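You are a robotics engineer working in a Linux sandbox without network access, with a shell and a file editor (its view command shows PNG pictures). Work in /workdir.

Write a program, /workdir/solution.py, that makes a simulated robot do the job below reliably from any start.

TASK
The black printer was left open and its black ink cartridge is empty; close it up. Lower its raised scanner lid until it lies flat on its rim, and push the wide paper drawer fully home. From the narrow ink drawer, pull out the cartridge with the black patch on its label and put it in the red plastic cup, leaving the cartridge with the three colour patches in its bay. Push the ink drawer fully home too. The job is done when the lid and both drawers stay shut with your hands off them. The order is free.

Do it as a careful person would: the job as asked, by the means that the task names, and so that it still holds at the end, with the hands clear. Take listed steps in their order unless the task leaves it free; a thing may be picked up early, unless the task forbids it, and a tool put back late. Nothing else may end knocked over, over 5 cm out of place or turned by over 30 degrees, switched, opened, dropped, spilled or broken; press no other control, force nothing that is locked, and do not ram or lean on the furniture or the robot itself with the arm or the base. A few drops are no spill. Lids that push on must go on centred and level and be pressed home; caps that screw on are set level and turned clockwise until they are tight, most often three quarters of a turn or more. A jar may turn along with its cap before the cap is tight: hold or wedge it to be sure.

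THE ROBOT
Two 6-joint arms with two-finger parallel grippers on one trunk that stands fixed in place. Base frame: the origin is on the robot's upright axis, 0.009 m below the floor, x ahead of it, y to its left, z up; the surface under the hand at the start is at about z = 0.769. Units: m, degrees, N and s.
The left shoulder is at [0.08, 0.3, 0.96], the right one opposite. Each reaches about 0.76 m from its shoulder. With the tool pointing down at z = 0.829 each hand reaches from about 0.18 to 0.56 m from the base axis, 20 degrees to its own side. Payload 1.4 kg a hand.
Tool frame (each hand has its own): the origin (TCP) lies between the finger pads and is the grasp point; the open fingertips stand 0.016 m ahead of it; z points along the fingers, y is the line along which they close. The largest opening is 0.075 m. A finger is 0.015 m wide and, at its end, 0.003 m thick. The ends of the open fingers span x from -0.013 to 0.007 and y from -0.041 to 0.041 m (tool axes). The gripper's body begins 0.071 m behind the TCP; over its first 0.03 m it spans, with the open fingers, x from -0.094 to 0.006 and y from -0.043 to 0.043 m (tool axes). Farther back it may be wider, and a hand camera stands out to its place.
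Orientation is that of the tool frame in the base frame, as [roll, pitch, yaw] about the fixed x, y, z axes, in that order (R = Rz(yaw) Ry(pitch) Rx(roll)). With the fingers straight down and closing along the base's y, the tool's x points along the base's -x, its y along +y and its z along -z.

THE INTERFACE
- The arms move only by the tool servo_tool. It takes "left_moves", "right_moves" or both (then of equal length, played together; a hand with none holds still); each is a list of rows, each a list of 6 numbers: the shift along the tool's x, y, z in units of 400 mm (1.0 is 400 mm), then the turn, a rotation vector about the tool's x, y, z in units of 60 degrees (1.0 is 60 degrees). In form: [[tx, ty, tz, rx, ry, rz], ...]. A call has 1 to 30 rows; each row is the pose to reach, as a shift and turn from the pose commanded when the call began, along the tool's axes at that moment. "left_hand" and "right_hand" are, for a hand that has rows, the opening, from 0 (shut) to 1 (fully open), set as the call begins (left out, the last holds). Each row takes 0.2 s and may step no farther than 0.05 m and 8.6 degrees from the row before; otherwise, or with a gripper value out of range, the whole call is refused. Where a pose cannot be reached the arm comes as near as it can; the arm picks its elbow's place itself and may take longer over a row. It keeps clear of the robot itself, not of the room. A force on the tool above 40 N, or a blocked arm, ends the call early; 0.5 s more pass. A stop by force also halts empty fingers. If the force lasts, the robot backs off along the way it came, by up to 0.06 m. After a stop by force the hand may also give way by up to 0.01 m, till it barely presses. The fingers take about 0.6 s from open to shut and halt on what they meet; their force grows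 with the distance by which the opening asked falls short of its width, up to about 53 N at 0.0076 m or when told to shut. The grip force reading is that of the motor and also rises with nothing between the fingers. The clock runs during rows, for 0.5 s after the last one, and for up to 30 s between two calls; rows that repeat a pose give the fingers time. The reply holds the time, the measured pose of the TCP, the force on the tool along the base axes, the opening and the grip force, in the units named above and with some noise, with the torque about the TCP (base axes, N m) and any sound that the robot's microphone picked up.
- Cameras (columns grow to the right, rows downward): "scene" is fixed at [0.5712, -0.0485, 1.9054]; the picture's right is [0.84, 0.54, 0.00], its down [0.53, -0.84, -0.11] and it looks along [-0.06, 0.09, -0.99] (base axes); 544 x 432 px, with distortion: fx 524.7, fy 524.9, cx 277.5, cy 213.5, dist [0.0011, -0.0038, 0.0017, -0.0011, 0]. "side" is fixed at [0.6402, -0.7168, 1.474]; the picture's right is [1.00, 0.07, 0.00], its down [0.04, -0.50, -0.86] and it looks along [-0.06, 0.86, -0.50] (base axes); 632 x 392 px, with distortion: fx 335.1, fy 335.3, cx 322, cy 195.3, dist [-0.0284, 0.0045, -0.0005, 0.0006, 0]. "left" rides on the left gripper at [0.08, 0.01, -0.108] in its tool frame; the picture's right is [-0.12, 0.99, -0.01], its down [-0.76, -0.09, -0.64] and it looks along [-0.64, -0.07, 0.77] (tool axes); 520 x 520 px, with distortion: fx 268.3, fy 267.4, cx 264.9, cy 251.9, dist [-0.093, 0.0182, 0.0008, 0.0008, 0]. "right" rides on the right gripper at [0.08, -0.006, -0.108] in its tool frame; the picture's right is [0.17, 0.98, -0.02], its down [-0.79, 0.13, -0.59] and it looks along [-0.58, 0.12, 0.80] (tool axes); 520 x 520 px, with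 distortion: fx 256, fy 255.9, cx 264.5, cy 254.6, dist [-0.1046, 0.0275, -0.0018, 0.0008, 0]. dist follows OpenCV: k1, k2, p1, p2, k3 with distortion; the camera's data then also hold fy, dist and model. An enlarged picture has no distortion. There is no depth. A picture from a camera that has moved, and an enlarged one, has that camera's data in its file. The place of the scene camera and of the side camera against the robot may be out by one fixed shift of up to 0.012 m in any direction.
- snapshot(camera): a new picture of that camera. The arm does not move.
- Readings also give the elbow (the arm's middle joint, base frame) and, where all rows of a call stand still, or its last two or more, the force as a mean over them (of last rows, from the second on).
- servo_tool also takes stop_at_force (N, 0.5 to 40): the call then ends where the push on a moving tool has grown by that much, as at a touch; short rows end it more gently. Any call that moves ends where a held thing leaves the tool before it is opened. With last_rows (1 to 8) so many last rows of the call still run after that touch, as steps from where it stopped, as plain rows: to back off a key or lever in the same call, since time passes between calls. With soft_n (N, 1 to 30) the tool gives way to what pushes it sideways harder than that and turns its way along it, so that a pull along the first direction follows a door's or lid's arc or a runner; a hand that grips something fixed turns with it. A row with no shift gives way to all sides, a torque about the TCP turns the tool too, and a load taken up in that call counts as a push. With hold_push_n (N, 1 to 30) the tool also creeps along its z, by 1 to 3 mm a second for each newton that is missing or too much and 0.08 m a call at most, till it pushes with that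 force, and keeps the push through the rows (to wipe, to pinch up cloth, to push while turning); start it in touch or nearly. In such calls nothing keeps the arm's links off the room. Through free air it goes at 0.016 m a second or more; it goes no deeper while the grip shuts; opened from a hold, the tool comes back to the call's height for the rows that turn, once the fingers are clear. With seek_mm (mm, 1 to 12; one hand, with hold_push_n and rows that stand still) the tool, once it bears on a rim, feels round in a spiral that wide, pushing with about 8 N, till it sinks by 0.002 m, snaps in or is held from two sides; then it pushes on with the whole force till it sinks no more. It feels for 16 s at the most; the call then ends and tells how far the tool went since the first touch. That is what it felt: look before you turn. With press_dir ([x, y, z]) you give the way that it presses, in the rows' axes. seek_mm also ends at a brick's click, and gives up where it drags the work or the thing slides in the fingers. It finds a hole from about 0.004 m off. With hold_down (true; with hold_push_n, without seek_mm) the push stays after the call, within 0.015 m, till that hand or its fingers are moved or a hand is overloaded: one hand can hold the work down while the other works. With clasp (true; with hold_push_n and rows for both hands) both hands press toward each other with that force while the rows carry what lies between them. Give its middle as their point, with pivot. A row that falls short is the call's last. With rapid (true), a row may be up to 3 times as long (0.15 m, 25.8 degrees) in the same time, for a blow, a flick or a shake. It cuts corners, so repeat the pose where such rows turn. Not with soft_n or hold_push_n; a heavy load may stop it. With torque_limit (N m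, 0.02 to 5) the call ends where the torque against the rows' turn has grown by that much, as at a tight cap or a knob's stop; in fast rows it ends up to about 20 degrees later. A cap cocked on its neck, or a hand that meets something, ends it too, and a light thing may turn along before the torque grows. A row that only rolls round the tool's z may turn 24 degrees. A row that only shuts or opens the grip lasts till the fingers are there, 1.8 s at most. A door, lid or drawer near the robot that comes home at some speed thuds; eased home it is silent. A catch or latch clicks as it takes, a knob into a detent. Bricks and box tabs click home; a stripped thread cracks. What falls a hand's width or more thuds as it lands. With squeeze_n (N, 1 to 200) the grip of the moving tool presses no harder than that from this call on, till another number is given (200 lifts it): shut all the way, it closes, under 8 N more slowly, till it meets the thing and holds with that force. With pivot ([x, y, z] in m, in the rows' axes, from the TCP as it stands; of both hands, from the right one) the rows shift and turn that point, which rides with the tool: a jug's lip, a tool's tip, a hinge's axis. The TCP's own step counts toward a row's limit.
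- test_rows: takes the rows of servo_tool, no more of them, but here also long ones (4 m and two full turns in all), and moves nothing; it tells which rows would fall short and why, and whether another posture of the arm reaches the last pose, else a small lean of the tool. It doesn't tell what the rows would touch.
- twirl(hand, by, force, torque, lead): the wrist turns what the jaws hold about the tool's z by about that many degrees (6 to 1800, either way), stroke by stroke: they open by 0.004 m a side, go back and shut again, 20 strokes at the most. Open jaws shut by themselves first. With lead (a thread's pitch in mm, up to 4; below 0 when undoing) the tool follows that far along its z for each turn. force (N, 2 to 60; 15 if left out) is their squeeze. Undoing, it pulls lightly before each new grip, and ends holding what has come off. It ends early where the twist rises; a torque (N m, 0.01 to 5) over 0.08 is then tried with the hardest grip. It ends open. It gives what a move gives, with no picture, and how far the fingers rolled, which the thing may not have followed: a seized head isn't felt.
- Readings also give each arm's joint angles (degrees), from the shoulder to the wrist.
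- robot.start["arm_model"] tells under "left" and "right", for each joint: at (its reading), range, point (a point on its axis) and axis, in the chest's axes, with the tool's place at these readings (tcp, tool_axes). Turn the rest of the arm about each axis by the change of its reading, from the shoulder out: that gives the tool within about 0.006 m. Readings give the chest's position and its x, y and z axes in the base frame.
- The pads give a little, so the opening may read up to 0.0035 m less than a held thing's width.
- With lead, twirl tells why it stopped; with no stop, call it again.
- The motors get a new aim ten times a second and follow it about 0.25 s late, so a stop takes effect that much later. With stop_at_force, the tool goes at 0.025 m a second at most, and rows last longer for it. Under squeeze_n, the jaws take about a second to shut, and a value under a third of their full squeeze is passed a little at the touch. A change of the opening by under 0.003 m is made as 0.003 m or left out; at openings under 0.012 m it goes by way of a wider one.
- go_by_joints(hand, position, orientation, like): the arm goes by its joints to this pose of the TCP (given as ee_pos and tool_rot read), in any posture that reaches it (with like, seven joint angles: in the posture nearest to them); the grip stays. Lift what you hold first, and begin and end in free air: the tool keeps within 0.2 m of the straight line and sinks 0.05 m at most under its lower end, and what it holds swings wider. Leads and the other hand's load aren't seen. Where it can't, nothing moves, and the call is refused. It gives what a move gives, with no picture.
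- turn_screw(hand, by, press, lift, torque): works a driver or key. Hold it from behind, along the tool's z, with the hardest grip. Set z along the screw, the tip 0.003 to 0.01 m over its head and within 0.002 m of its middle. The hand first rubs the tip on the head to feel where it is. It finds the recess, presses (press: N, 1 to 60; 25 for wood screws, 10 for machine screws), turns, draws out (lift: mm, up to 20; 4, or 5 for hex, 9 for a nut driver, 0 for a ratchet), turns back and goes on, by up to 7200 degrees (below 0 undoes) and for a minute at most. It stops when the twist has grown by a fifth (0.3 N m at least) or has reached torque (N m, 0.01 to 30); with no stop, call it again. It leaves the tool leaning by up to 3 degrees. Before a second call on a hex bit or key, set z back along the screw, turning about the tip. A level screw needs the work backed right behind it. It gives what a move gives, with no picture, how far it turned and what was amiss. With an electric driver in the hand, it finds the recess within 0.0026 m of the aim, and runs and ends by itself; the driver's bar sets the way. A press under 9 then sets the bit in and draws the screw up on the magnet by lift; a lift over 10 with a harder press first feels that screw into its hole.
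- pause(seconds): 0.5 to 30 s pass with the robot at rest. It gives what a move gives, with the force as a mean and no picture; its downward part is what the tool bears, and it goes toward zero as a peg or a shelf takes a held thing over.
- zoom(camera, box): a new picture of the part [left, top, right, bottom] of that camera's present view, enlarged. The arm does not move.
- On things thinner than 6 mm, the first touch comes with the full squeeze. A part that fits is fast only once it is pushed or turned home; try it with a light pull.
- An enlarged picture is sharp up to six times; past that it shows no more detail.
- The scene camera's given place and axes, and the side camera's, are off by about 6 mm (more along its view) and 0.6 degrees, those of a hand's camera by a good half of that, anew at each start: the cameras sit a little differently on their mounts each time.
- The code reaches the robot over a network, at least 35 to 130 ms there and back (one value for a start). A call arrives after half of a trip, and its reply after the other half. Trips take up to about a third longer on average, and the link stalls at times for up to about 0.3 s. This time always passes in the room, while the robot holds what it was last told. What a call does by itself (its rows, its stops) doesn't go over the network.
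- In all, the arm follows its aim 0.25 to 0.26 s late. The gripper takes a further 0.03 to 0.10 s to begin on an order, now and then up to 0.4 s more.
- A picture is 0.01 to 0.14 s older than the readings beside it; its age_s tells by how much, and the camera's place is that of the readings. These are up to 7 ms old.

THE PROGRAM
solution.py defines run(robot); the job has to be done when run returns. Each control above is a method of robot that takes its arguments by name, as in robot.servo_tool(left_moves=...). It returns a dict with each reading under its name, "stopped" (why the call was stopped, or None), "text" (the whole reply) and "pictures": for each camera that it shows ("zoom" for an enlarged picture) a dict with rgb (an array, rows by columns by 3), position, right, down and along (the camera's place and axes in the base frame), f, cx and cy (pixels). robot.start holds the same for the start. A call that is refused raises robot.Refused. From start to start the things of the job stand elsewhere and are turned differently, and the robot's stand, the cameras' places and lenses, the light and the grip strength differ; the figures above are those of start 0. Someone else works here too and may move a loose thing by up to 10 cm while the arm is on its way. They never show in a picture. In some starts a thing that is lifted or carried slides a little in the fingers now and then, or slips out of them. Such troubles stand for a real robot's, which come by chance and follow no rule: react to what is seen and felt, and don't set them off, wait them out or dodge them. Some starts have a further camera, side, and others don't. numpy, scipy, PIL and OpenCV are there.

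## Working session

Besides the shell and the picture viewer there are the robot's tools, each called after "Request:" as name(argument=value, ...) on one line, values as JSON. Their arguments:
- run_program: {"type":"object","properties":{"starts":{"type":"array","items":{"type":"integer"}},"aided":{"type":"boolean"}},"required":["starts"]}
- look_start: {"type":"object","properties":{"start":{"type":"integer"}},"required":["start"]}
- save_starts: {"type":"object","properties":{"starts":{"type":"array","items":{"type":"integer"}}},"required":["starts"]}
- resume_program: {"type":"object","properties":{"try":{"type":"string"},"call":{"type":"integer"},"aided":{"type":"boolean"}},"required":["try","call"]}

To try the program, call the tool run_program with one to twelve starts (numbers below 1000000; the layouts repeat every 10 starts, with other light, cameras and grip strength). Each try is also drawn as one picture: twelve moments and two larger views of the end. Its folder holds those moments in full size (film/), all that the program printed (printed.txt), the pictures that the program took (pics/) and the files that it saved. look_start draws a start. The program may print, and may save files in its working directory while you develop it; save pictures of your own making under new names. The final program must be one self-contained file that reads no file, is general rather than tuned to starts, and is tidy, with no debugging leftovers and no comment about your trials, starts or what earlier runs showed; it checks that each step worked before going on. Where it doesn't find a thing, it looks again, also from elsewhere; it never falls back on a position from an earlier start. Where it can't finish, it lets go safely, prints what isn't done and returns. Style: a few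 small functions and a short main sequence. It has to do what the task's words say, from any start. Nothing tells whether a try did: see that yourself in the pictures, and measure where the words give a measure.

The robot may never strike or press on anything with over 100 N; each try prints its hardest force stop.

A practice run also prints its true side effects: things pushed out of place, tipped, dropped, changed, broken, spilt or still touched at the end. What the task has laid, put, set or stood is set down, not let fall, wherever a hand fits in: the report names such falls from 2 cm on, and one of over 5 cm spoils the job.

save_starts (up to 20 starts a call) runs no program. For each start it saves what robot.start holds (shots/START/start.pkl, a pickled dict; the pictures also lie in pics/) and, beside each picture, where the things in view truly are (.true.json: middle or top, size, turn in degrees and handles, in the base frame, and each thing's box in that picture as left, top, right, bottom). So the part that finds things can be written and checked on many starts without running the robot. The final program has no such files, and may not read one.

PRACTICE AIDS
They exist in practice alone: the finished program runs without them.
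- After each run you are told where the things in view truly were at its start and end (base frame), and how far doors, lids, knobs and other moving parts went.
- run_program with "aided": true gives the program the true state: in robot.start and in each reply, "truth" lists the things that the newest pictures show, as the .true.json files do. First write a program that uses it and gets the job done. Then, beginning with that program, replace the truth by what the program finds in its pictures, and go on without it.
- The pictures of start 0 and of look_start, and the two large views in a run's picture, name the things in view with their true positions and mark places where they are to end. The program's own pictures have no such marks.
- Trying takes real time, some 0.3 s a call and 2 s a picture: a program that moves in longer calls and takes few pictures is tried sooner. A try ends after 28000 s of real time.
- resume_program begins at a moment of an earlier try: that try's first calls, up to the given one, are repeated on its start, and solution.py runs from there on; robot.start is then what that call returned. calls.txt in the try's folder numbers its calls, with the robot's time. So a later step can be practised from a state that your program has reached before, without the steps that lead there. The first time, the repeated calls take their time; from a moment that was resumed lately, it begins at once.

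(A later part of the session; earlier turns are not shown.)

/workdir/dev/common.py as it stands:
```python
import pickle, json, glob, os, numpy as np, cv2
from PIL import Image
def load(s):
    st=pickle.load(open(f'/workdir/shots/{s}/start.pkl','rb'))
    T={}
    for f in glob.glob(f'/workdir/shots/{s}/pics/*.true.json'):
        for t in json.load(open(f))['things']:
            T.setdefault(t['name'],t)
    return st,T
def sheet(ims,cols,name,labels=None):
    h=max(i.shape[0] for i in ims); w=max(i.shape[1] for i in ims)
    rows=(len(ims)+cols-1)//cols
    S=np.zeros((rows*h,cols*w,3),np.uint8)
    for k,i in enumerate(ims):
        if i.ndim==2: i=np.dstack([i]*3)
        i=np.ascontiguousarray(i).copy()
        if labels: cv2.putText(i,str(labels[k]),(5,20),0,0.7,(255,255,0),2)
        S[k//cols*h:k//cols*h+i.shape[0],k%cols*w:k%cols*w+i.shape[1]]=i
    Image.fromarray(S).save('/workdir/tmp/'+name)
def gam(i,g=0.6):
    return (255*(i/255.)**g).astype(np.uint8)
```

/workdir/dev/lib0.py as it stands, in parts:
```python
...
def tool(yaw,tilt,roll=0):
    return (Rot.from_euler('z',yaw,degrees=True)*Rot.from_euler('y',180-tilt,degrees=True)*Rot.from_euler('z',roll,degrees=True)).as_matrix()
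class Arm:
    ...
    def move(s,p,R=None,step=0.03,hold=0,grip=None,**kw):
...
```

View /workdir/tmp/a.png

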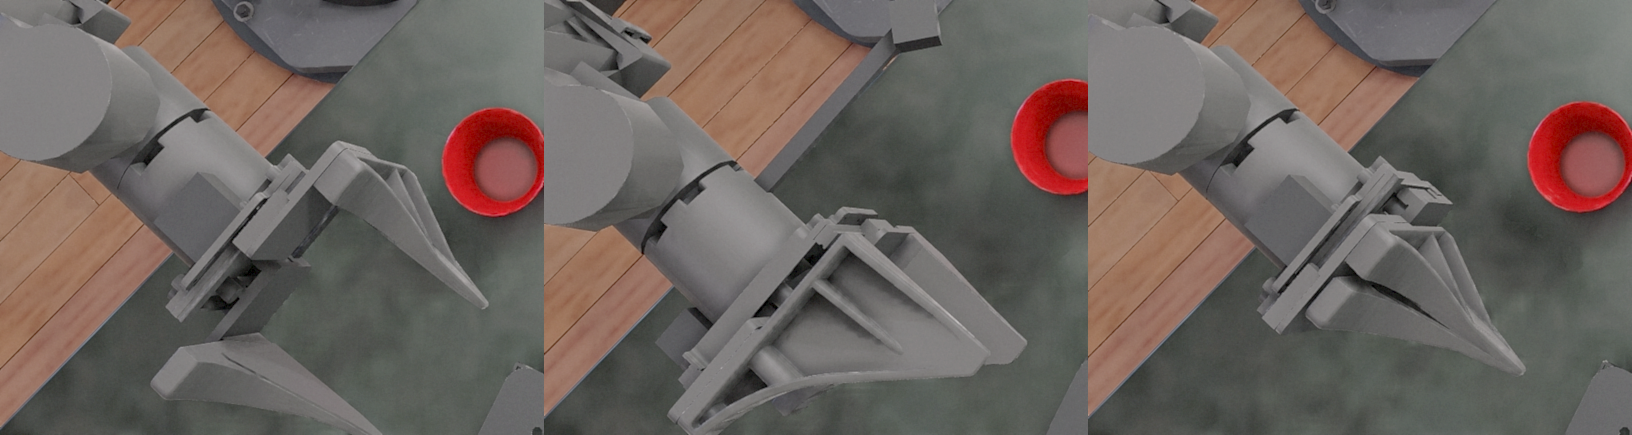

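```bash
cd /workdir/dev; cat >> common.py <<'E'
from scipy.spatial.transform import Rotation as Rot
np.set_printoptions(precision=4,suppress=True,linewidth=170)
def proj(p,P):
    R=np.array([p['right'],p['down'],p['along']]); q=(np.asarray(P,float).reshape(-1,3)-p['position'])@R.T
    x,y=q[:,0]/q[:,2],q[:,1]/q[:,2]
    if 'dist' in p:
        k1,k2,p1,p2,k3=p['dist']; r=x*x+y*y; s=1+k1*r+k2*r*r
        x,y=x*s+2*p1*x*y+p2*(r+2*x*x),y*s+p1*(r+2*y*y)+2*p2*x*y
    return np.c_[x*p['f']+p['cx'],y*p.get('fy',p['f'])+p['cy']]
def rect(p,o,a,b,ra,rb,res,grid=0.01,g=0.6):
    A=np.arange(ra[0],ra[1],res);B=np.arange(rb[0],rb[1],res)
    P=np.array(o)+A[None,:,None]*np.array(a)+B[:,None,None]*np.array(b)
    uv=proj(p,P).reshape(len(B),len(A),2).astype(np.float32)
    im=gam(cv2.remap(p['rgb'],uv[...,0],uv[...,1],cv2.INTER_CUBIC),g).copy()
    if grid:
        ov=im.copy()
        for t in np.arange(np.ceil(ra[0]/grid),ra[1]/grid):
            x=int(round((t*grid-ra[0])/res)); cv2.line(ov,(x,0),(x,len(B)),(0,255,0),1)
        for t in np.arange(np.ceil(rb[0]/grid),rb[1]/grid):
            y=int(round((t*grid-rb[0])/res)); cv2.line(ov,(0,y),(len(A),y),(0,255,0),1)
        im=cv2.addWeighted(im,0.8,ov,0.2,0)
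        for t in np.arange(np.ceil(ra[0]/grid),ra[1]/grid):
            if t%2==0: cv2.putText(im,'%d'%round(t*grid*1000),(int((t*grid-ra[0])/res)-10,10),0,0.35,(255,255,0),1)
        for t in np.arange(np.ceil(rb[0]/grid),rb[1]/grid):
            if t%2==0: cv2.putText(im,'%d'%round(t*grid*1000),(0,int((t*grid-rb[0])/res)+4),0,0.35,(255,255,0),1)
    return im
def pic(f):
    p=json.load(open(f[:-4]+'.json')); p={k:(np.array(v) if isinstance(v,list) else v) for k,v in p.items()}; p['rgb']=np.array(Image.open(f).convert('RGB')); return p
def frame(T):
    l=T['printer scanner lid']; h=np.array(T['printer paper drawer']['handles'][0]); o=np.array(l['pivot'])
    yaw=np.degrees(np.arctan2(o[1]-h[1],o[0]-h[0])); o=o-[0,0,0.135]
    return o,yaw,Rot.from_euler('z',yaw,degrees=True).as_matrix()
E
python3 -c "
from common import *
L=pickle.load(open('../runs/003_start14/log.pkl','rb'))
ims=[]
p,R,z,_=L[0]; ims.append(rect(z,p-0.04*R[:,0],R[:,2],R[:,1],(-0.25,0.04),(-0.1,0.1),0.0005))
p,R,z,_=L[1]; ims.append(rect(z,p+[0,0,0.04],R[:,2],R[:,0],(-0.25,0.04),(-0.12,0.11),0.0005))
p,R,z,_=L[2]; ims.append(rect(z,p-0.02*R[:,0],R[:,2],R[:,1],(-0.25,0.04),(-0.1,0.1),0.0005))
sheet(ims,3,'a.png')
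import collections
D=collections.defaultdict(list)
for s in range(10):
    st,T=load(s); T.update(load(s+10)[1]); o,yaw,Q=frame(T)
    ink=T['printer ink drawer']['now']
    for n,t in T.items():
        sh=np.array([ink if 'ink' in n else 0,0,0])
        if 'printer' in n or 'ink' in n or 'paper' in n or 'riser' in n or 'cup' in n:
            D[n].append(Q.T@(t['centre']-o)+sh)
            if 'handles' in t: D[n+' h'].append(Q.T@(t['handles'][0]-o)+sh)
    print(s,o,round(yaw,1),'shoulders',Q.T@([0.06,0.3,0.96]-o),Q.T@([0.06,-0.3,0.96]-o),'cup',Q.T@(T['plastic cup']['centre']-o),'riser',Q.T@(T['perforated monitor riser']['centre']-o) if 'perforated monitor riser' in T else '')
print(T['perforated monitor riser'])
for n,v in D.items(): print(n,len(v),np.mean(v,0),np.std(v,0))
"
```

```text
0 [0.969 0.174 0.769] 1.2 shoulders [-0.9061  0.1453  0.191 ] [-0.9189 -0.4546  0.191 ] cup [-0.4119 -0.3683  0.034 ] riser 
1 [0.878 0.195 0.765] 1.2 shoulders [-0.8156  0.1223  0.195 ] [-0.8283 -0.4775  0.195 ] cup [-0.4918 -0.4547  0.034 ] riser 
2 [0.899 0.157 0.765] -5.5 shoulders [-0.8489  0.0612  0.195 ] [-0.7909 -0.536   0.195 ] cup [-0.5304 -0.4253  0.034 ] riser [-0.1805 -0.4797  0.056 ]
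3 [0.848 0.105 0.766] 1.5 shoulders [-0.7827  0.2154  0.194 ] [-0.7982 -0.3844  0.194 ] cup [-0.5359 -0.2202  0.034 ] riser 
4 [0.955 0.083 0.753] -5.3 shoulders [-0.9112  0.1337  0.207 ] [-0.856  -0.4637  0.207 ] cup [-0.4619 -0.2827  0.034 ] riser [-0.1961 -0.4972  0.055 ]
5 [0.483 0.794 0.768] 49.8 shoulders [-0.6503  0.004   0.192 ] [-1.1085 -0.3834  0.192 ] cup [-0.5014 -0.2774  0.035 ] riser 
6 [0.985 0.085 0.76 ] -6.5 shoulders [-0.9434  0.1088  0.2   ] [-0.8754 -0.4873  0.2   ] cup [-0.3843 -0.3639  0.035 ] riser [-0.1859 -0.5768  0.054 ]
7 [0.903 0.207 0.767] 2.8 shoulders [-0.8374  0.1346  0.193 ] [-0.867  -0.4647  0.193 ] cup [-0.4107 -0.3471  0.034 ] riser 
8 [0.469 0.838 0.763] 50.2 shoulders [-0.6751 -0.0306  0.197 ] [-1.1358 -0.415   0.197 ] cup [-0.51   -0.3331  0.034 ] riser [-0.194  -0.5682  0.055 ]
9 [ 0.916 -0.148  0.759] -47.3 shoulders [-0.9098 -0.3252  0.201 ] [-0.4688 -0.7322  0.201 ] cup [-0.4049 -0.4019  0.036 ] riser [-0.172  -0.4917  0.053 ]
{'name': 'perforated monitor riser', 'centre': [0.438, -0.355, 0.812], 'size': [0.369, 0.237, 0.106], 'yaw': -121.0, 'tilt': 0, 'foot_top_z': [0.759, 0.865], 'box': [304, 173, 485, 307]}
printer scanner lid 10 [-0.1397  0.      0.2183] [0.0043 0.0004 0.0075]
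printer scanner lid h 10 [-0.2767 -0.      0.2989] [0.0086 0.0004 0.015 ]
printer paper drawer 10 [-0.2619 -0.0001  0.01  ] [0.0004 0.0004 0.    ]
printer paper drawer h 10 [-0.424  0.     0.014] [0.0004 0.     0.    ]
black ink cartridge 10 [-0.269  -0.1415  0.043 ] [0.0003 0.0004 0.    ]
plastic cup 10 [-0.4643 -0.3475  0.0344] [0.0541 0.0684 0.0007]
printer ink drawer 10 [-0.2646 -0.157   0.0323] [0.0004 0.0005 0.0005]
printer ink drawer h 10 [-0.3318 -0.157   0.04  ] [0.0005 0.0002 0.    ]
printer power key 10 [-0.3436  0.1119  0.107 ] [0.0003 0.0004 0.    ]
printer copy key 10 [-0.3437  0.0838  0.107 ] [0.0005 0.0004 0.    ]
printer photo key 10 [-0.3436  0.0558  0.107 ] [0.0004 0.0004 0.    ]
printer scan key 10 [-0.3436  0.0281  0.107 ] [0.0004 0.0004 0.    ]
printer test page key 10 [-0.3436  0.0001  0.107 ] [0.0004 0.0003 0.    ]
printer head clean key 10 [-0.3436 -0.0279  0.107 ] [0.0004 0.0003 0.    ]
stack of copy paper 7 [-0.2541 -0.0001  0.0141] [0.0001 0.0004 0.0003]
colour ink cartridge 9 [-0.2689 -0.1722  0.043 ] [0.0004 0.0003 0.    ]
printer output tray 4 [-0.1994 -0.      0.035 ] [0.0004 0.0003 0.    ]
printer output tray h 4 [-0.3281 -0.0001  0.041 ] [0.0002 0.0004 0.    ]
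perforated monitor riser 5 [-0.1857 -0.5227  0.0546] [0.0088 0.0411 0.001 ]
printer 1 [-0.1759  0.0005  0.064 ] [0. 0. 0.]
printer cord 1 [ 0.0551 -0.4726  0.008 ] [0. 0. 0.]
```

View /workdir/tmp/a.png

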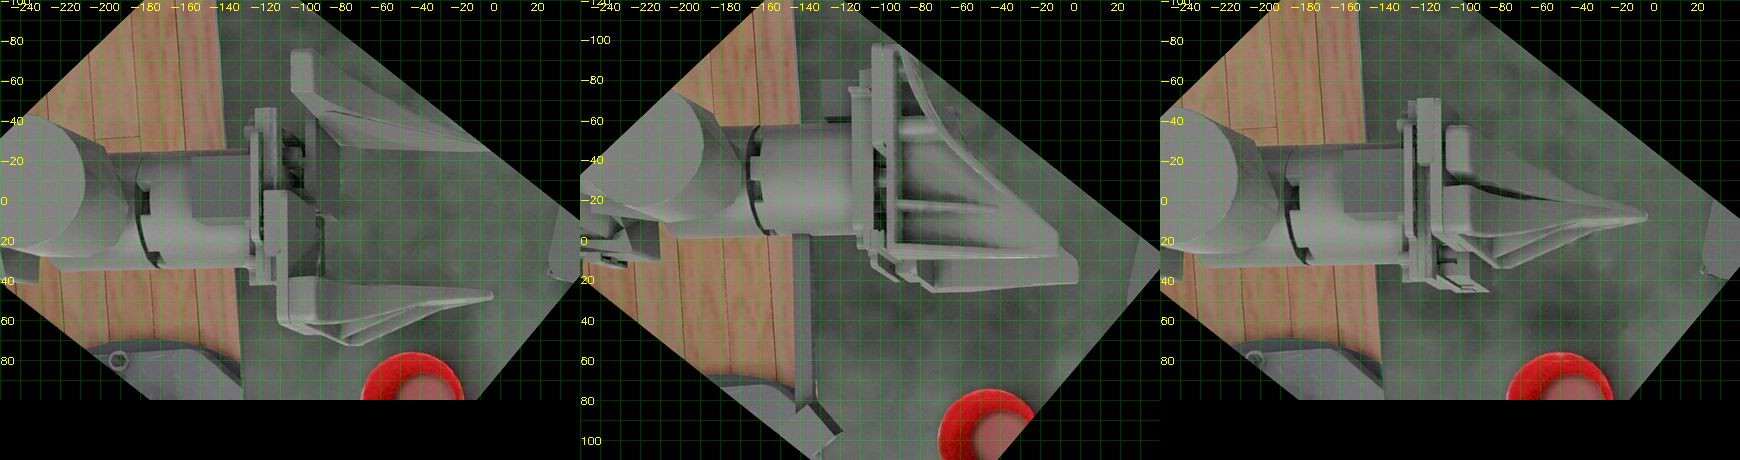

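```bash
cd /workdir; cat >> dev/lib0.py <<'E'
def ik(side,p,R):
    sy=0.3 if side=='left' else -0.3
    W=np.array(p)-0.1666*R[:,2]-0.0441*R[:,0]-[0.06,sy,0.96]
    q1=np.arctan2(W[1],W[0]); e=np.array([np.cos(q1),np.sin(q1),0]); n=np.array([-e[1],e[0],0])
    z=R[:,2]; pitch=np.arctan2(-z[2],z@e); q5=np.arcsin(np.clip(z@n,-1,1))
    a5=e*np.sin(pitch)+np.array([0,0,np.cos(pitch)])
    q6=np.arctan2(R[:,1]@a5,-R[:,0]@a5)
    r=W@e-0.02-0.074*np.cos(pitch); h=W[2]+0.074*np.sin(pitch); D=np.hypot(r,h)
    L1,L2=0.264,0.2523
    if D>L1+L2 or D<0.02: return None
    q2=np.pi/2-np.arctan2(h,r)-np.arccos((L1*L1+D*D-L2*L2)/(2*L1*D))
    q3=np.pi-np.arccos((L1*L1+L2*L2-D*D)/(2*L1*L2))+np.radians(13.77)
    q4=pitch+np.pi/2-q2-q3
    return np.degrees([q1,q2,q3,q4,q5,q6])
E
cat dev/lib0.py > solution.py; cat >> solution.py <<'E'
def run(robot):
    T,o,yaw,Q=frame(robot.start['truth'])
    side='right' if abs(yaw)<20 else 'left'
    a=Arm(robot,side); log=[]
    a.move(a.p+[0,0,0.08],tool(0,15),grip=0.4)
    c=np.array(T['black ink cartridge']['centre'])+[0,0,0.023]
    for off,t in [([-0.10,0,0.14],20),([-0.06,0,0.09],30),([-0.03,0,0.05],30),([-0.005,0,0.03],30),([-0.07,0.14,0.06],30),([-0.10,0.05,0.02],40)]:
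        tgt=c+Q@off; R=tool(yaw,t)
        a.move(tgt,R,hold=1); 
        z=robot.snapshot(camera=side)['pictures'][side]
        z2=robot.zoom(camera=side,box=[130,130,390,390])['pictures']['zoom']
        log.append((a.p,a.R,z,z2,a.r[side+'_joint angles']))
        print(ik(side,a.p,a.R).round(1),a.r[side+'_joint angles'])
    pickle.dump(log,open('log.pkl','wb'))
E
```

```text
(no output)
```

Request:
run_program(starts=[14], aided=true)

```text
start 14: the program ran to its end; ended at 13 s after 19 calls; force stops 0; side effects: printer colour ink is still touched; printer ink is still touched; picture: runs/004_start14/film.png
truly, at the start (base frame, m): printer scanner lid middle [0.815, 0.096, 0.97], turned to 30.0 degrees (shut 0.0, open 70.0); printer paper drawer middle [0.694, 0.107, 0.763], slid to 0.08 (shut 0.0, open 0.29); black ink cartridge middle [0.582, -0.025, 0.796], turned -95.0 degrees; plastic cup middle [0.469, -0.156, 0.787], turned -142.0 degrees; printer ink drawer middle [0.585, -0.04, 0.785], slid to 0.0929 (shut 0.0, open 0.1); printer power key middle [0.623, 0.226, 0.86], slid to -0.0 (shut 0.0, open 0.003); power adapter middle [0.457, 0.397, 0.673], turned 133.0 degrees; printer copy key middle [0.621, 0.198, 0.86], slid to -0.0 (shut 0.0, open 0.003); printer photo key middle [0.618, 0.17, 0.86], slid to -0.0 (shut 0.0, open 0.003); printer scan key middle [0.615, 0.143, 0.86], slid to -0.0 (shut 0.0, open 0.003); printer test page key middle [0.613, 0.115, 0.86], slid to -0.0 (shut 0.0, open 0.003); printer head clean key middle [0.61, 0.087, 0.86], slid to -0.0 (shut 0.0, open 0.003); black tape roll middle [0.57, 0.458, 0.676], turned -4.0 degrees; colour ink cartridge middle [0.579, -0.055, 0.796], turned -95.0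 degrees; perforated monitor riser middle [0.714, -0.394, 0.808], turned -78.0 degrees; statement envelope middle [0.69, -0.405, 0.754], turned -105.0 degrees
truly, at the end (base frame, m): printer scanner lid middle [0.815, 0.096, 0.97], turned to 29.9 degrees (shut 0.0, open 70.0); printer paper drawer middle [0.694, 0.107, 0.763], slid to 0.08 (shut 0.0, open 0.29); black ink cartridge middle [0.581, -0.025, 0.796], turned -95.0 degrees; plastic cup middle [0.469, -0.156, 0.787], turned -142.0 degrees; printer ink drawer middle [0.583, -0.04, 0.785], slid to 0.0943 (shut 0.0, open 0.1); colour ink cartridge middle [0.578, -0.055, 0.796], turned -95.0 degrees; printer head clean key middle [0.61, 0.087, 0.86], slid to -0.0 (shut 0.0, open 0.003); printer test page key middle [0.613, 0.115, 0.86], slid to -0.0 (shut 0.0, open 0.003); printer scan key middle [0.615, 0.143, 0.86], slid to -0.0 (shut 0.0, open 0.003); printer power key middle [0.623, 0.226, 0.86], slid to -0.0 (shut 0.0, open 0.003); power adapter middle [0.457, 0.397, 0.673], turned 133.0 degrees; printer copy key middle [0.621, 0.198, 0.86], slid to -0.0 (shut 0.0, open 0.003); stack of copy paper middle [0.702, 0.106, 0.767], turned -95.0 degrees; printer photo key middle [0.618, 0.17, 0.86], slid to -0.0 (shut 0.0, open 0.003); printer output tray middle [0.757, 0.101, 0.788], slid to 0.0 (shut 0.0, open 0.15); black tape roll middle [0.57, 0.458, 0.676], turned -4.0 degrees
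truly, parts that move: printer scanner lid turns from 0 (shut) to 70 (open) degrees: 30 at the start, 29.9 to 30 on the way, 29.9 at the end; printer paper drawer slides from 0 (shut) to 290 (open) mm: 80 at the start, 80 to 80 on the way, 80 at the end; printer ink drawer slides from 0 (shut) to 100 (open) mm: 92.9 at the start, 92.9 to 94.3 on the way, 94.3 at the end; printer power key slides from 0 (shut) to 3 (open) mm: -0 at the start, -0 to -0 on the way, -0 at the end; printer copy key slides from 0 (shut) to 3 (open) mm: -0 at the start, -0 to -0 on the way, -0 at the end; printer photo key slides from 0 (shut) to 3 (open) mm: -0 at the start, -0 to -0 on the way, -0 at the end; printer scan key slides from 0 (shut) to 3 (open) mm: -0 at the start, -0 to -0 on the way, -0 at the end; printer test page key slides from 0 (shut) to 3 (open) mm: -0 at the start, -0 to -0 on the way, -0 at the end
right t=1.2 cmd [ 0.396  -0.3028  0.9642] err mm [ 1.  -0.1 -1.6] deg [-0.3  0.1  0. ] F [-0.6  0.9 -0.6] w 0.0305 None
right t=4.2 cmd [ 0.4824 -0.0158  0.959 ] err mm [0.7 1.4 9.1] deg [ 1.1 -1.3 -0.1] F [0.9 0.2 1. ] w 0.0305 None
[ 35.1  59.9  16.   86.9 -12.7  38.7] [35.1, 60.1, 0.0, 15.8, 87.0, 102.7, 38.7]
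right t=5.9 cmd [ 0.5223 -0.0195  0.909 ] err mm [ -6.4   0.8 -13.2] deg [-0.6  1.7  0.1] F [-3.9 -1.8 -1.9] w 0.0305 None
[ 34.6  51.   51.5  55.3 -18.2  36. ] [34.6, 51.0, 0.0, 51.6, 55.2, 108.3, 36.0]
right t=7.5 cmd [ 0.5521 -0.0222  0.869 ] err mm [-3.  -0.5  2.2] deg [-0.2 -0.1 -0.2] F [-4.2 -2.8  0.3] w 0.0305 None
[ 32.4  57.7  45.3  52.6 -18.1  33.9] [32.4, 57.7, 0.0, 45.3, 52.5, 108.0, 33.9]
right t=9.1 cmd [ 0.577  -0.0245  0.849 ] err mm [-2.3  2.3  9.1] deg [ 0.4 -0.6  0.1] F [3.4 2.4 3.5] w 0.0305 None
[ 31.   66.8  30.9  56.5 -17.1  32.3] [30.9, 66.9, 0.0, 30.7, 56.6, 107.1, 32.2]
right t=10.2 cmd [0.5252 0.1208 0.879 ] err mm [  44.9 -132.   -18.3] deg [-0.  -0.4 -0.2] F [-5.4 -3.3  0.5] w 0.0305 None
[ 32.3  71.8  20.2  63.1 -18.1  33.8] [32.3, 72.2, 0.0, 19.4, 63.5, 108.1, 33.8]
right t=12.2 cmd [0.487 0.034 0.839] err mm [  50.3 -112.7  -20.2] deg [ 2.7 -2.4  0.6] F [-1.3  1.3 -0.5] w 0.0305 None
[ 28.9  40.8  93.9   7.2 -19.8  27.7] [28.9, 40.9, 0.0, 93.9, 7.1, 109.8, 27.7]
```

```bash
cd /workdir/dev; python3 -c "
from common import *
L=pickle.load(open('../runs/004_start14/log.pkl','rb'))
sheet([gam(L[i][2]['rgb'],0.7) for i in (0,1,3)]+[gam(L[i][3]['rgb'],0.7) for i in (0,1,3)],3,'a.png')
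"
```

```text
(no output)
```

View /workdir/tmp/a.png

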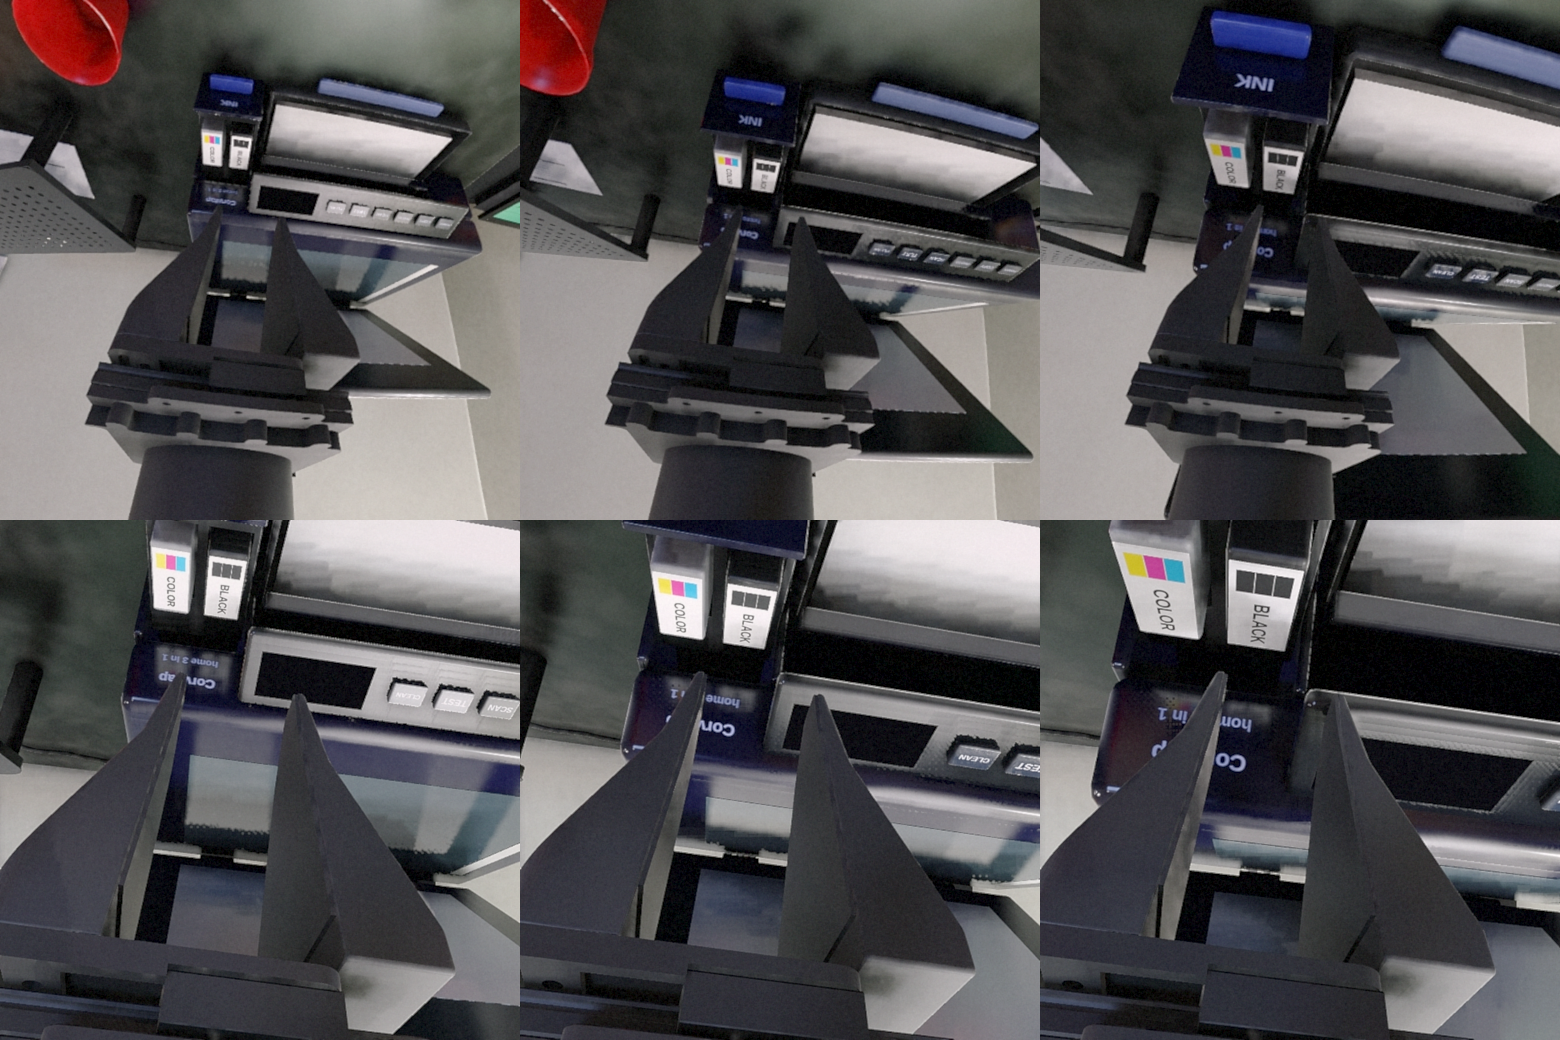

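```bash
cd /workdir/dev; cat > meas.py <<'E'
from common import *
def ray(p,uv):
    uv=np.array(uv,float).reshape(-1,2)
    K=np.array([[p['f'],0,p['cx']],[0,p.get('fy',p['f']),p['cy']],[0,0,1]])
    xy=cv2.undistortPoints(uv[:,None],K,np.array(p.get('dist',np.zeros(5)),float))[:,0]
    d=np.c_[xy,np.ones(len(xy))]@np.array([p['right'],p['down'],p['along']]); return d/np.linalg.norm(d,axis=1)[:,None]
def inframe(p,o,Q):
    p=dict(p); p['position']=Q.T@(p['position']-o)
    for k in('right','down','along'): p[k]=Q.T@p[k]
    return p
def turn(p,R):
    p=dict(p)
    for k in('right','down','along'): p[k]=R@p[k]
    return p
def aligned(s,i):
    st,T=load(s); o,yaw,Q=frame(T); p=inframe(pic(f'../runs/002_start{s}/pics/00{i}_zoom.png'),o,Q)
    c=np.array([-0.269-T['printer ink drawer']['now'],-0.1417,0.066])
    im=rect(p,c,[1,0,0],[0,1,0],(-0.07,0.07),(-0.07,0.07),0.0002,0,1).min(2)
    m=(im>0.55*np.percentile(im,97)).astype(np.uint8)
    best=None
    for cn in cv2.findContours(m,cv2.RETR_EXTERNAL,cv2.CHAIN_APPROX_NONE)[0]:
        r=cv2.minAreaRect(cn); w,l=sorted(r[1])
        e=abs(w*0.2-18)+abs(l*0.2-46)
        if best is None or e<best[0]: best=(e,r)
    r=best[1]; print(s,i,np.array(r[1])*0.2,r[2],np.array(r[0])*0.2-70)
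    seen=c+np.r_[np.array(r[0])*0.0002-0.07,0]
    R=Rot.align_vectors([c-p['position']],[seen-p['position']])[0].as_matrix()
    return turn(p,R),turn(inframe(pic(f'../runs/002_start{s}/pics/00{i+1}_zoom.png'),o,Q),R)
if __name__=='__main__':
    ims=[]
    for s,i in [(4,1),(4,4),(9,1),(9,4)]:
        p,_=aligned(s,i); print(p['position'])
        ims.append(rect(p,[0,0,0.066],[1,0,0],[0,1,0],(-0.46,-0.29),(-0.23,-0.07),0.0002))
    sheet(ims,2,'a.png')
E
python3 meas.py
```

```text
4 1 [45.8 20.2] 0.0 [-11.7   1.1]
[-0.8507 -0.2228  1.3767]
4 4 [50.7453 21.189 ] 0.42440542578697205 [ -2.902  -23.4252]
[-0.1825 -0.5954  0.9181]
9 1 [46.2 20.6] 0.0 [-10.5   7.5]
[-0.6236 -0.2765  1.1529]
9 4 [20.2 46. ] 90.0 [-9.4  2.3]
[-0.9006  0.236   0.7964]
```

View /workdir/tmp/a.png

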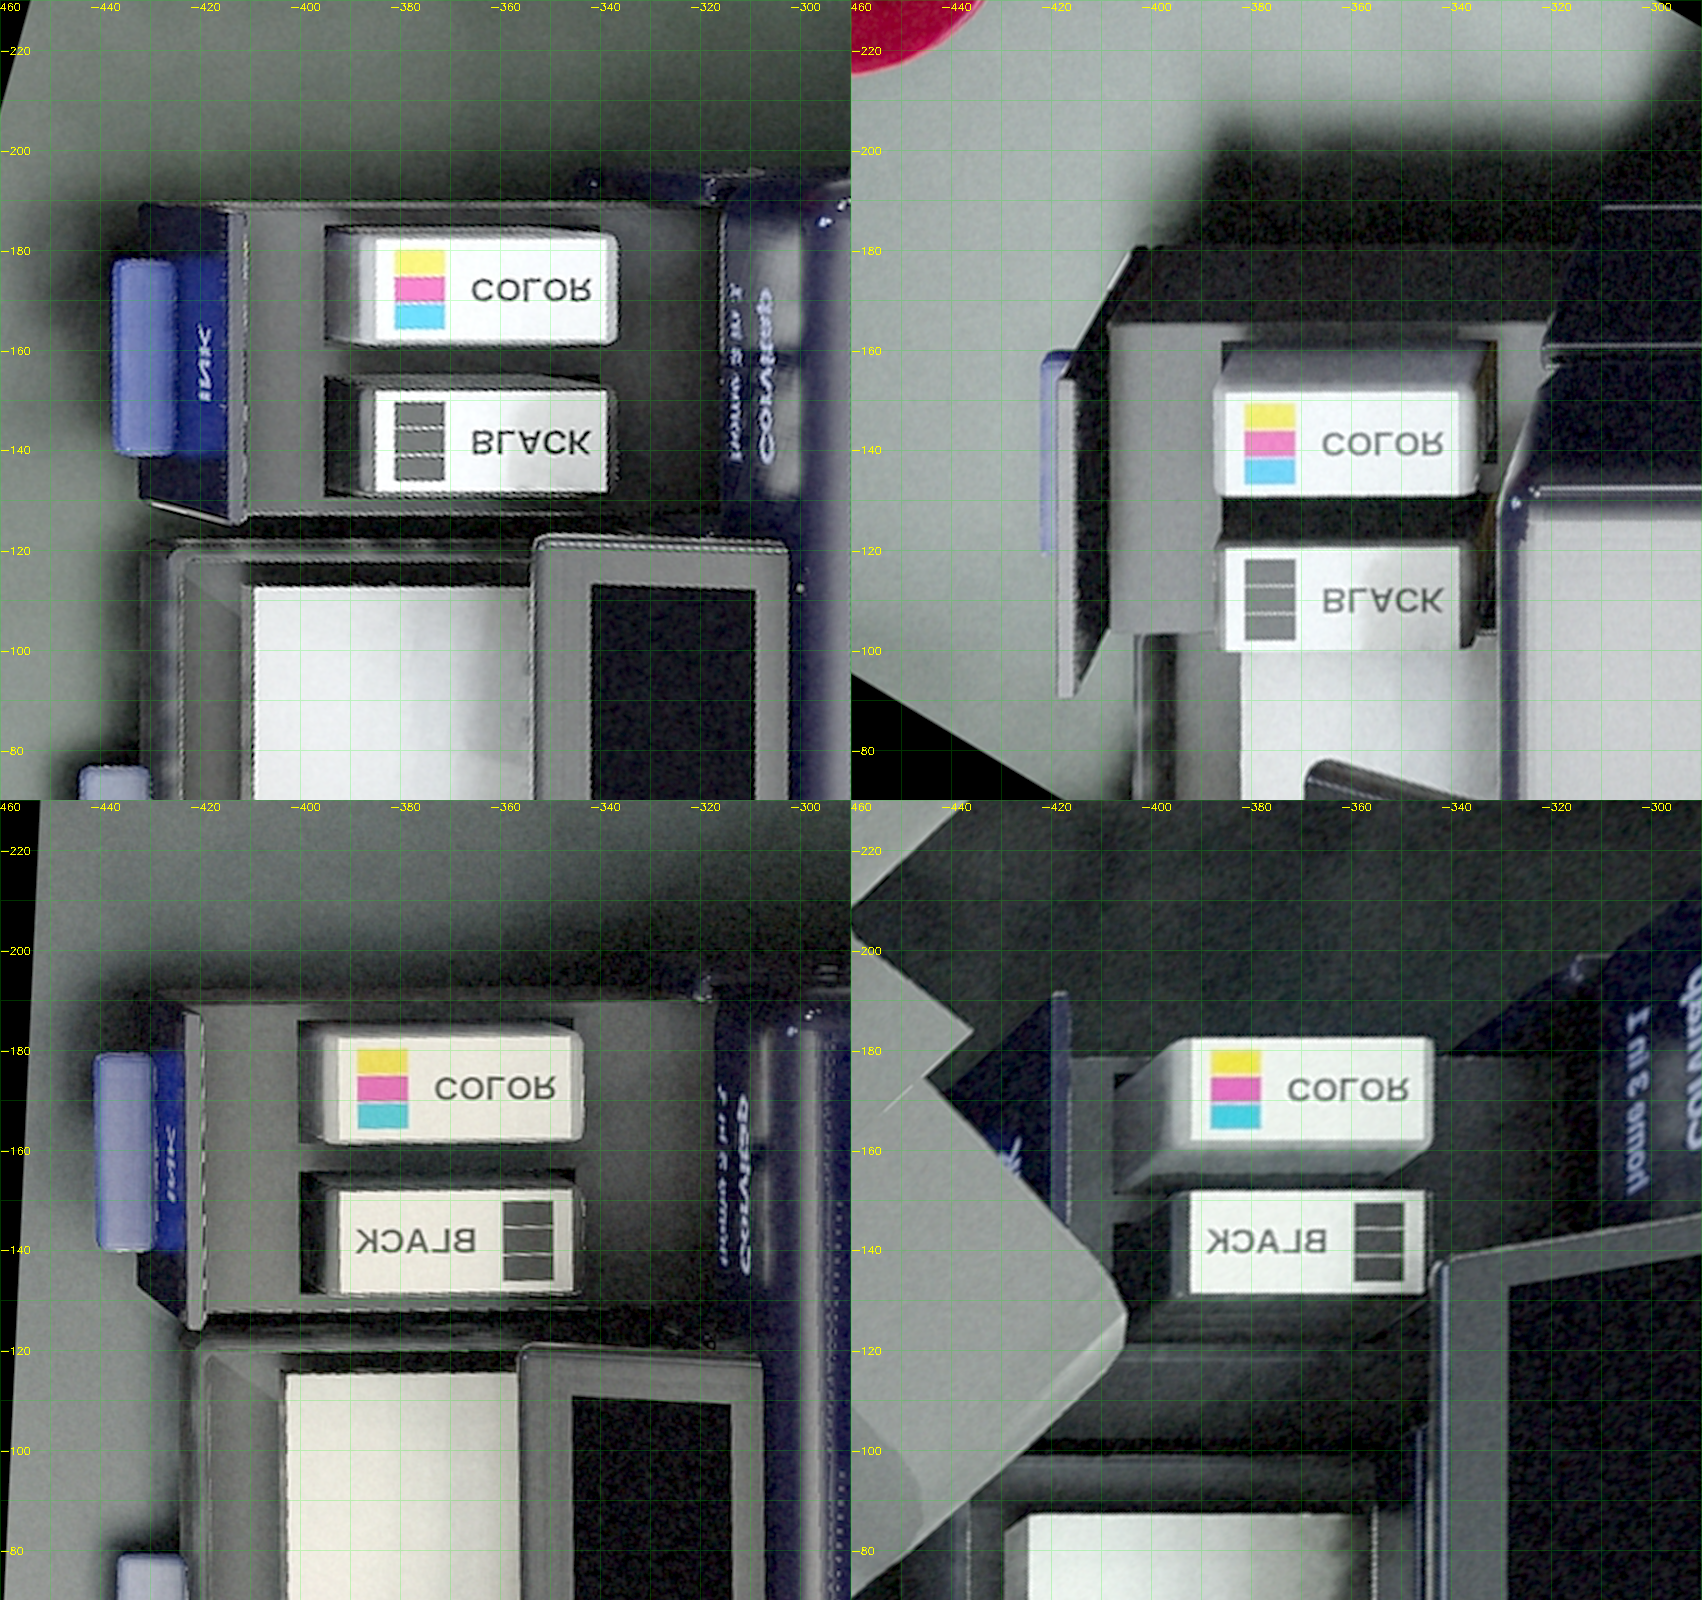

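```bash
cd /workdir/dev; cat > vis0.py <<'E'
import numpy as np, cv2
from scipy.optimize import least_squares
from scipy.ndimage import map_coordinates
from scipy.spatial.transform import Rotation as Rot

BAYS=(-0.1416,-0.1722); TOP=0.066; CART_U=0.053
def rz(deg): return Rot.from_euler('z',deg,degrees=True).as_matrix()
def unit(v): return v/np.linalg.norm(v,axis=-1,keepdims=True)
class View:
    def __init__(s,pic):
        s.rgb=np.asarray(pic['rgb']).astype(np.float32); s.C=np.array(pic['position'],float)
        s.R=Rot.from_matrix(np.array([pic['right'],pic['down'],pic['along']]).T).as_matrix()
        s.f=np.array([pic['f'],pic.get('fy',pic['f'])]); s.c=np.array([pic['cx'],pic['cy']]); s.dist=np.array(pic.get('dist',np.zeros(5)),float)
        s.white=cv2.GaussianBlur(s.rgb,(0,0),0.6).min(2)
    def project(s,P):
        q=(P-s.C)@s.R; z=np.maximum(q[...,2],1e-3); x,y=np.clip(q[...,0]/z,-2,2),np.clip(q[...,1]/z,-2,2)
        k1,k2,p1,p2,_=s.dist; r=x*x+y*y; g=1+k1*r+k2*r*r
        return np.stack([x*g+2*p1*x*y+p2*(r+2*x*x),y*g+p1*(r+2*y*y)+2*p2*x*y],-1)*s.f+s.c
    def rays(s,uv):
        K=np.array([[s.f[0],0,s.c[0]],[0,s.f[1],s.c[1]],[0,0,1]])
        xy=cv2.undistortPoints(np.array(uv,float).reshape(-1,1,2),K,s.dist)[:,0]
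        return unit(np.c_[xy,np.ones(len(xy))]@s.R.T)
    def on_plane(s,uv,z):
        d=s.rays(uv); return s.C+d*((z-s.C[2])/d[:,2:])
def sample(img,uv):
    return map_coordinates(img,[uv[...,1],uv[...,0]],order=1,cval=np.nan)

def label_pairs():
    P=[]
    for v in (-0.0153,0.0153):
        for u in (-0.004,0.004): 
            for sg in(-1,1): P.append([[u,v+sg*0.006,0],[u,v+sg*0.0150,0]])
        for u in (-0.016,0.016):
            for sg in(-1,1): P.append([[u,v+sg*0.0075,0],[u,v+sg*0.0150,0]])
        for sg in(-1,1): P.append([[0,v+0.005*sg,0],[sg*0.032,v,0]]); P.append([[sg*0.019,v,0],[sg*0.031,v,0]])
    return np.array(P)
def paper_pairs():
    P=[[[0.006,v,0],[-0.006,v,0]] for v in np.linspace(-0.1,0.1,11)]
    P+=[[[u,sg*0.101,0],[u,sg*0.114,0]] for u in(0.006,0.012,0.018) for sg in(-1,1)]
    return np.array(P)+[0,0.157,0.0185-TOP]
def contrast(view,L,pos,rot,pairs):
    P=pos[:,None]+pairs.reshape(-1,3)@rot.transpose(0,2,1) if rot.ndim==3 else pos[:,None]+pairs.reshape(-1,3)@rot.T
    s=sample(L,view.project(P)).reshape(len(pos),-1,2)
    return np.nan_to_num(np.tanh(s[...,0]-s[...,1])).mean(1)
def best_match(view,sets):
    L=np.log(view.white+25); lp=label_pairs(); out=[]
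    for pos,rot in sets:
        sc=contrast(view,L,pos,rot,lp); k=np.argsort(-sc)[:25]
        out.append((sc[k],pos[k],np.broadcast_to(rot,(len(pos),3,3))[k]))
    sc,pos,rot=[np.concatenate(x) for x in zip(*out)]
    k=np.argsort(-sc)[:800]; sc,pos,rot=sc[k],pos[k],rot[k]
    offs=np.arange(-0.085,0.02,0.004); pp=paper_pairs()
    ps=np.array([contrast(view,L,pos,rot,pp+[d,0,0]) for d in offs])
    tot=sc+ps.max(0); b=tot.argmax()
    far=np.linalg.norm(pos-pos[b],axis=1)>0.05
    return dict(score=tot[b],lab=sc[b],second=tot[far].max() if far.any() else 0,pos=pos[b],rot=rot[b],off=offs[ps[:,b].argmax()])
def bright_spots(view,size,step):
    k=int(size)|1; bg=cv2.morphologyEx(view.white,cv2.MORPH_OPEN,np.ones((k,k)))
    m=(view.white+25>1.6*(bg+25))[::step,::step]
    return np.argwhere(m)[:,::-1]*float(step)
def search_fixed(view,table):
    px=view.f[0]/(view.C[2]-table)
    pos=view.on_plane(bright_spots(view,0.035*px,max(1,int(0.003*px))),table+TOP)
    pos=pos[(np.hypot(pos[:,0],pos[:,1])<1.0)&(pos[:,0]>0)]
    return best_match(view,[(pos,rz(y)) for y in range(-110,111,3)]),len(pos)
E
cat > t1.py <<'E'
from common import *
from vis0 import *
import time,sys
for s in range(20):
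    st,T=load(s); o,yaw,Q=frame(T); ink=T['printer ink drawer']['now']; c=o+Q@[-0.269-ink,-0.157,0.066]
    for cam in ['scene']:
        t=time.time(); m,n=search_fixed(View(st['pictures'][cam]),0.765)
        print(s,cam,n,'%.1fs'%(time.time()-t),'sc %.2f lab %.2f 2nd %.2f'%(m['score'],m['lab'],m['second']),((m['pos']-c)*1000).round(),round(np.degrees(np.arctan2(m['rot'][1,0],m['rot'][0,0]))-yaw,1),round((m['off']-(0.0082-0.08-0.053+ink))*1000))
E
python3 t1.py; python3 -c "
from common import *
for s in range(0,20,2):
    st,T=load(s)
    for c in('left','right'):
        p=st['pictures'][c]; R=Rot.from_euler('xyz',st[c+'_tool_rot'],degrees=True).as_matrix()
        print(s,c,(R.T@(p['position']-st[c+'_ee_pos'])).round(3),(R.T@p['along']).round(2),(R.T@p['right']).round(2),p['f'],p['rgb'].shape)
"
```

```text
0 scene 11275 3.2s sc 1.67 lab 0.79 2nd 0.58 [-4.  5. -4.] -0.2 -1
1 scene 14524 3.9s sc 1.58 lab 0.80 2nd 0.77 [-1. -3.  0.] 2.8 7
2 scene 6574 1.9s sc 1.51 lab 0.70 2nd 0.61 [ 5. -2.  0.] -2.5 -9
3 scene 3093 0.8s sc 1.69 lab 0.79 2nd 0.51 [ 5.  1. -1.] -0.5 0
4 scene 12093 3.2s sc 1.76 lab 0.85 2nd 0.00 [-20.   1.  12.] 0.3 3
5 scene 6333 1.8s sc 1.56 lab 0.68 2nd 0.42 [11.  6. -3.] -0.8 -8
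6 scene 7995 2.3s sc 1.65 lab 0.76 2nd 0.71 [-11. -20.   5.] 1.5 4
7 scene 8507 2.2s sc 1.79 lab 0.87 2nd 0.77 [ -1. -26.  -2.] 1.2 7
8 scene 3942 0.9s sc 1.65 lab 0.77 2nd 0.00 [ 7. -1.  2.] -1.2 -8
9 scene 12851 3.2s sc 1.62 lab 0.73 2nd 0.59 [ 1. 14.  6.] 0.3 0
10 scene 11640 3.0s sc 1.72 lab 0.78 2nd 0.52 [ 8. -5. -4.] -0.2 -1
11 scene 11985 3.0s sc 1.37 lab 0.65 2nd 0.00 [-10. -15.   0.] -0.2 -5
12 scene 3467 0.8s sc 1.47 lab 0.74 2nd 0.49 [-9.  2.  0.] -2.5 -5
13 scene 7353 2.1s sc 1.63 lab 0.71 2nd 0.79 [-7.  0. -1.] -0.5 0
14 scene 12135 3.1s sc 1.66 lab 0.78 2nd 0.70 [-21.   4.  12.] 0.3 3
15 scene 8101 2.2s sc 1.67 lab 0.81 2nd 0.60 [-0. -1. -3.] -0.8 -4
16 scene 6982 2.0s sc 1.73 lab 0.83 2nd 0.58 [8. 0. 5.] -1.5 -4
17 scene 8615 2.4s sc 1.68 lab 0.81 2nd 0.64 [ -7. -10.  -2.] 1.2 -1
18 scene 3863 0.9s sc 1.62 lab 0.76 2nd 0.80 [ -7. -16.   2.] -1.2 -8
19 scene 6556 2.1s sc 1.65 lab 0.78 2nd 0.78 [-5. 12.  6.] 0.3 4
0 left [ 0.08   0.01  -0.108] [-0.64 -0.07  0.76] [-0.12  0.99 -0.  ] 268.3 (520, 520, 3)
0 right [ 0.08  -0.005 -0.106] [-0.58  0.12  0.8 ] [ 0.17  0.98 -0.02] 256.0 (520, 520, 3)
2 left [ 0.085  0.012 -0.106] [-0.55 -0.07  0.83] [-0.16  0.99 -0.02] 305.5 (520, 520, 3)
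2 right [ 0.083 -0.012 -0.105] [-0.57  0.01  0.82] [0.1  0.99 0.06] 244.3 (520, 520, 3)
4 left [ 0.078  0.013 -0.106] [-0.56 -0.03  0.83] [-0.    1.    0.03] 233.2 (520, 520, 3)
4 right [ 0.082 -0.012 -0.105] [-0.66  0.1   0.75] [ 0.07  1.   -0.06] 272.6 (520, 520, 3)
6 left [ 0.082  0.01  -0.106] [-0.59  0.01  0.81] [-0.05  1.   -0.05] 283.3 (520, 520, 3)
6 right [ 0.078 -0.011 -0.104] [-0.61  0.1   0.78] [0.19 0.98 0.02] 271.1 (520, 520, 3)
8 left [ 0.087  0.014 -0.109] [-0.66 -0.02  0.75] [-0.12  0.99 -0.08] 301.1 (520, 520, 3)
8 right [ 0.08  -0.007 -0.105] [-0.63  0.03  0.78] [0.11 0.99 0.05] 250.4 (520, 520, 3)
10 left [ 0.081  0.01  -0.106] [-0.63 -0.04  0.77] [-0.07  1.   -0.01] 225.6 (520, 520, 3)
10 right [ 0.076 -0.008 -0.104] [-0.65  0.04  0.76] [ 0.04  1.   -0.02] 261.6 (520, 520, 3)
12 left [ 0.087  0.015 -0.109] [-0.58 -0.    0.81] [-0.06  1.   -0.04] 286.0 (520, 520, 3)
12 right [ 0.08  -0.007 -0.108] [-0.57  0.09  0.82] [ 0.06  1.   -0.06] 238.6 (520, 520, 3)
14 left [ 0.081  0.004 -0.105] [-0.65 -0.04  0.76] [-0.16  0.98 -0.08] 277.5 (520, 520, 3)
14 right [ 0.087 -0.01  -0.107] [-0.66  0.1   0.75] [0.19 0.98 0.04] 264.9 (520, 520, 3)
16 left [ 0.083  0.009 -0.105] [-0.6  -0.03  0.8 ] [-0.08  1.   -0.02] 246.0 (520, 520, 3)
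16 right [ 0.083 -0.007 -0.107] [-0.57  0.01  0.82] [0.13 0.99 0.07] 247.1 (520, 520, 3)
18 left [ 0.079  0.013 -0.105] [-0.55 -0.    0.84] [-0.01  1.   -0.  ] 234.5 (520, 520, 3)
18 right [ 0.089 -0.004 -0.108] [-0.64  0.02  0.76] [0.14 0.99 0.09] 240.8 (520, 520, 3)
```

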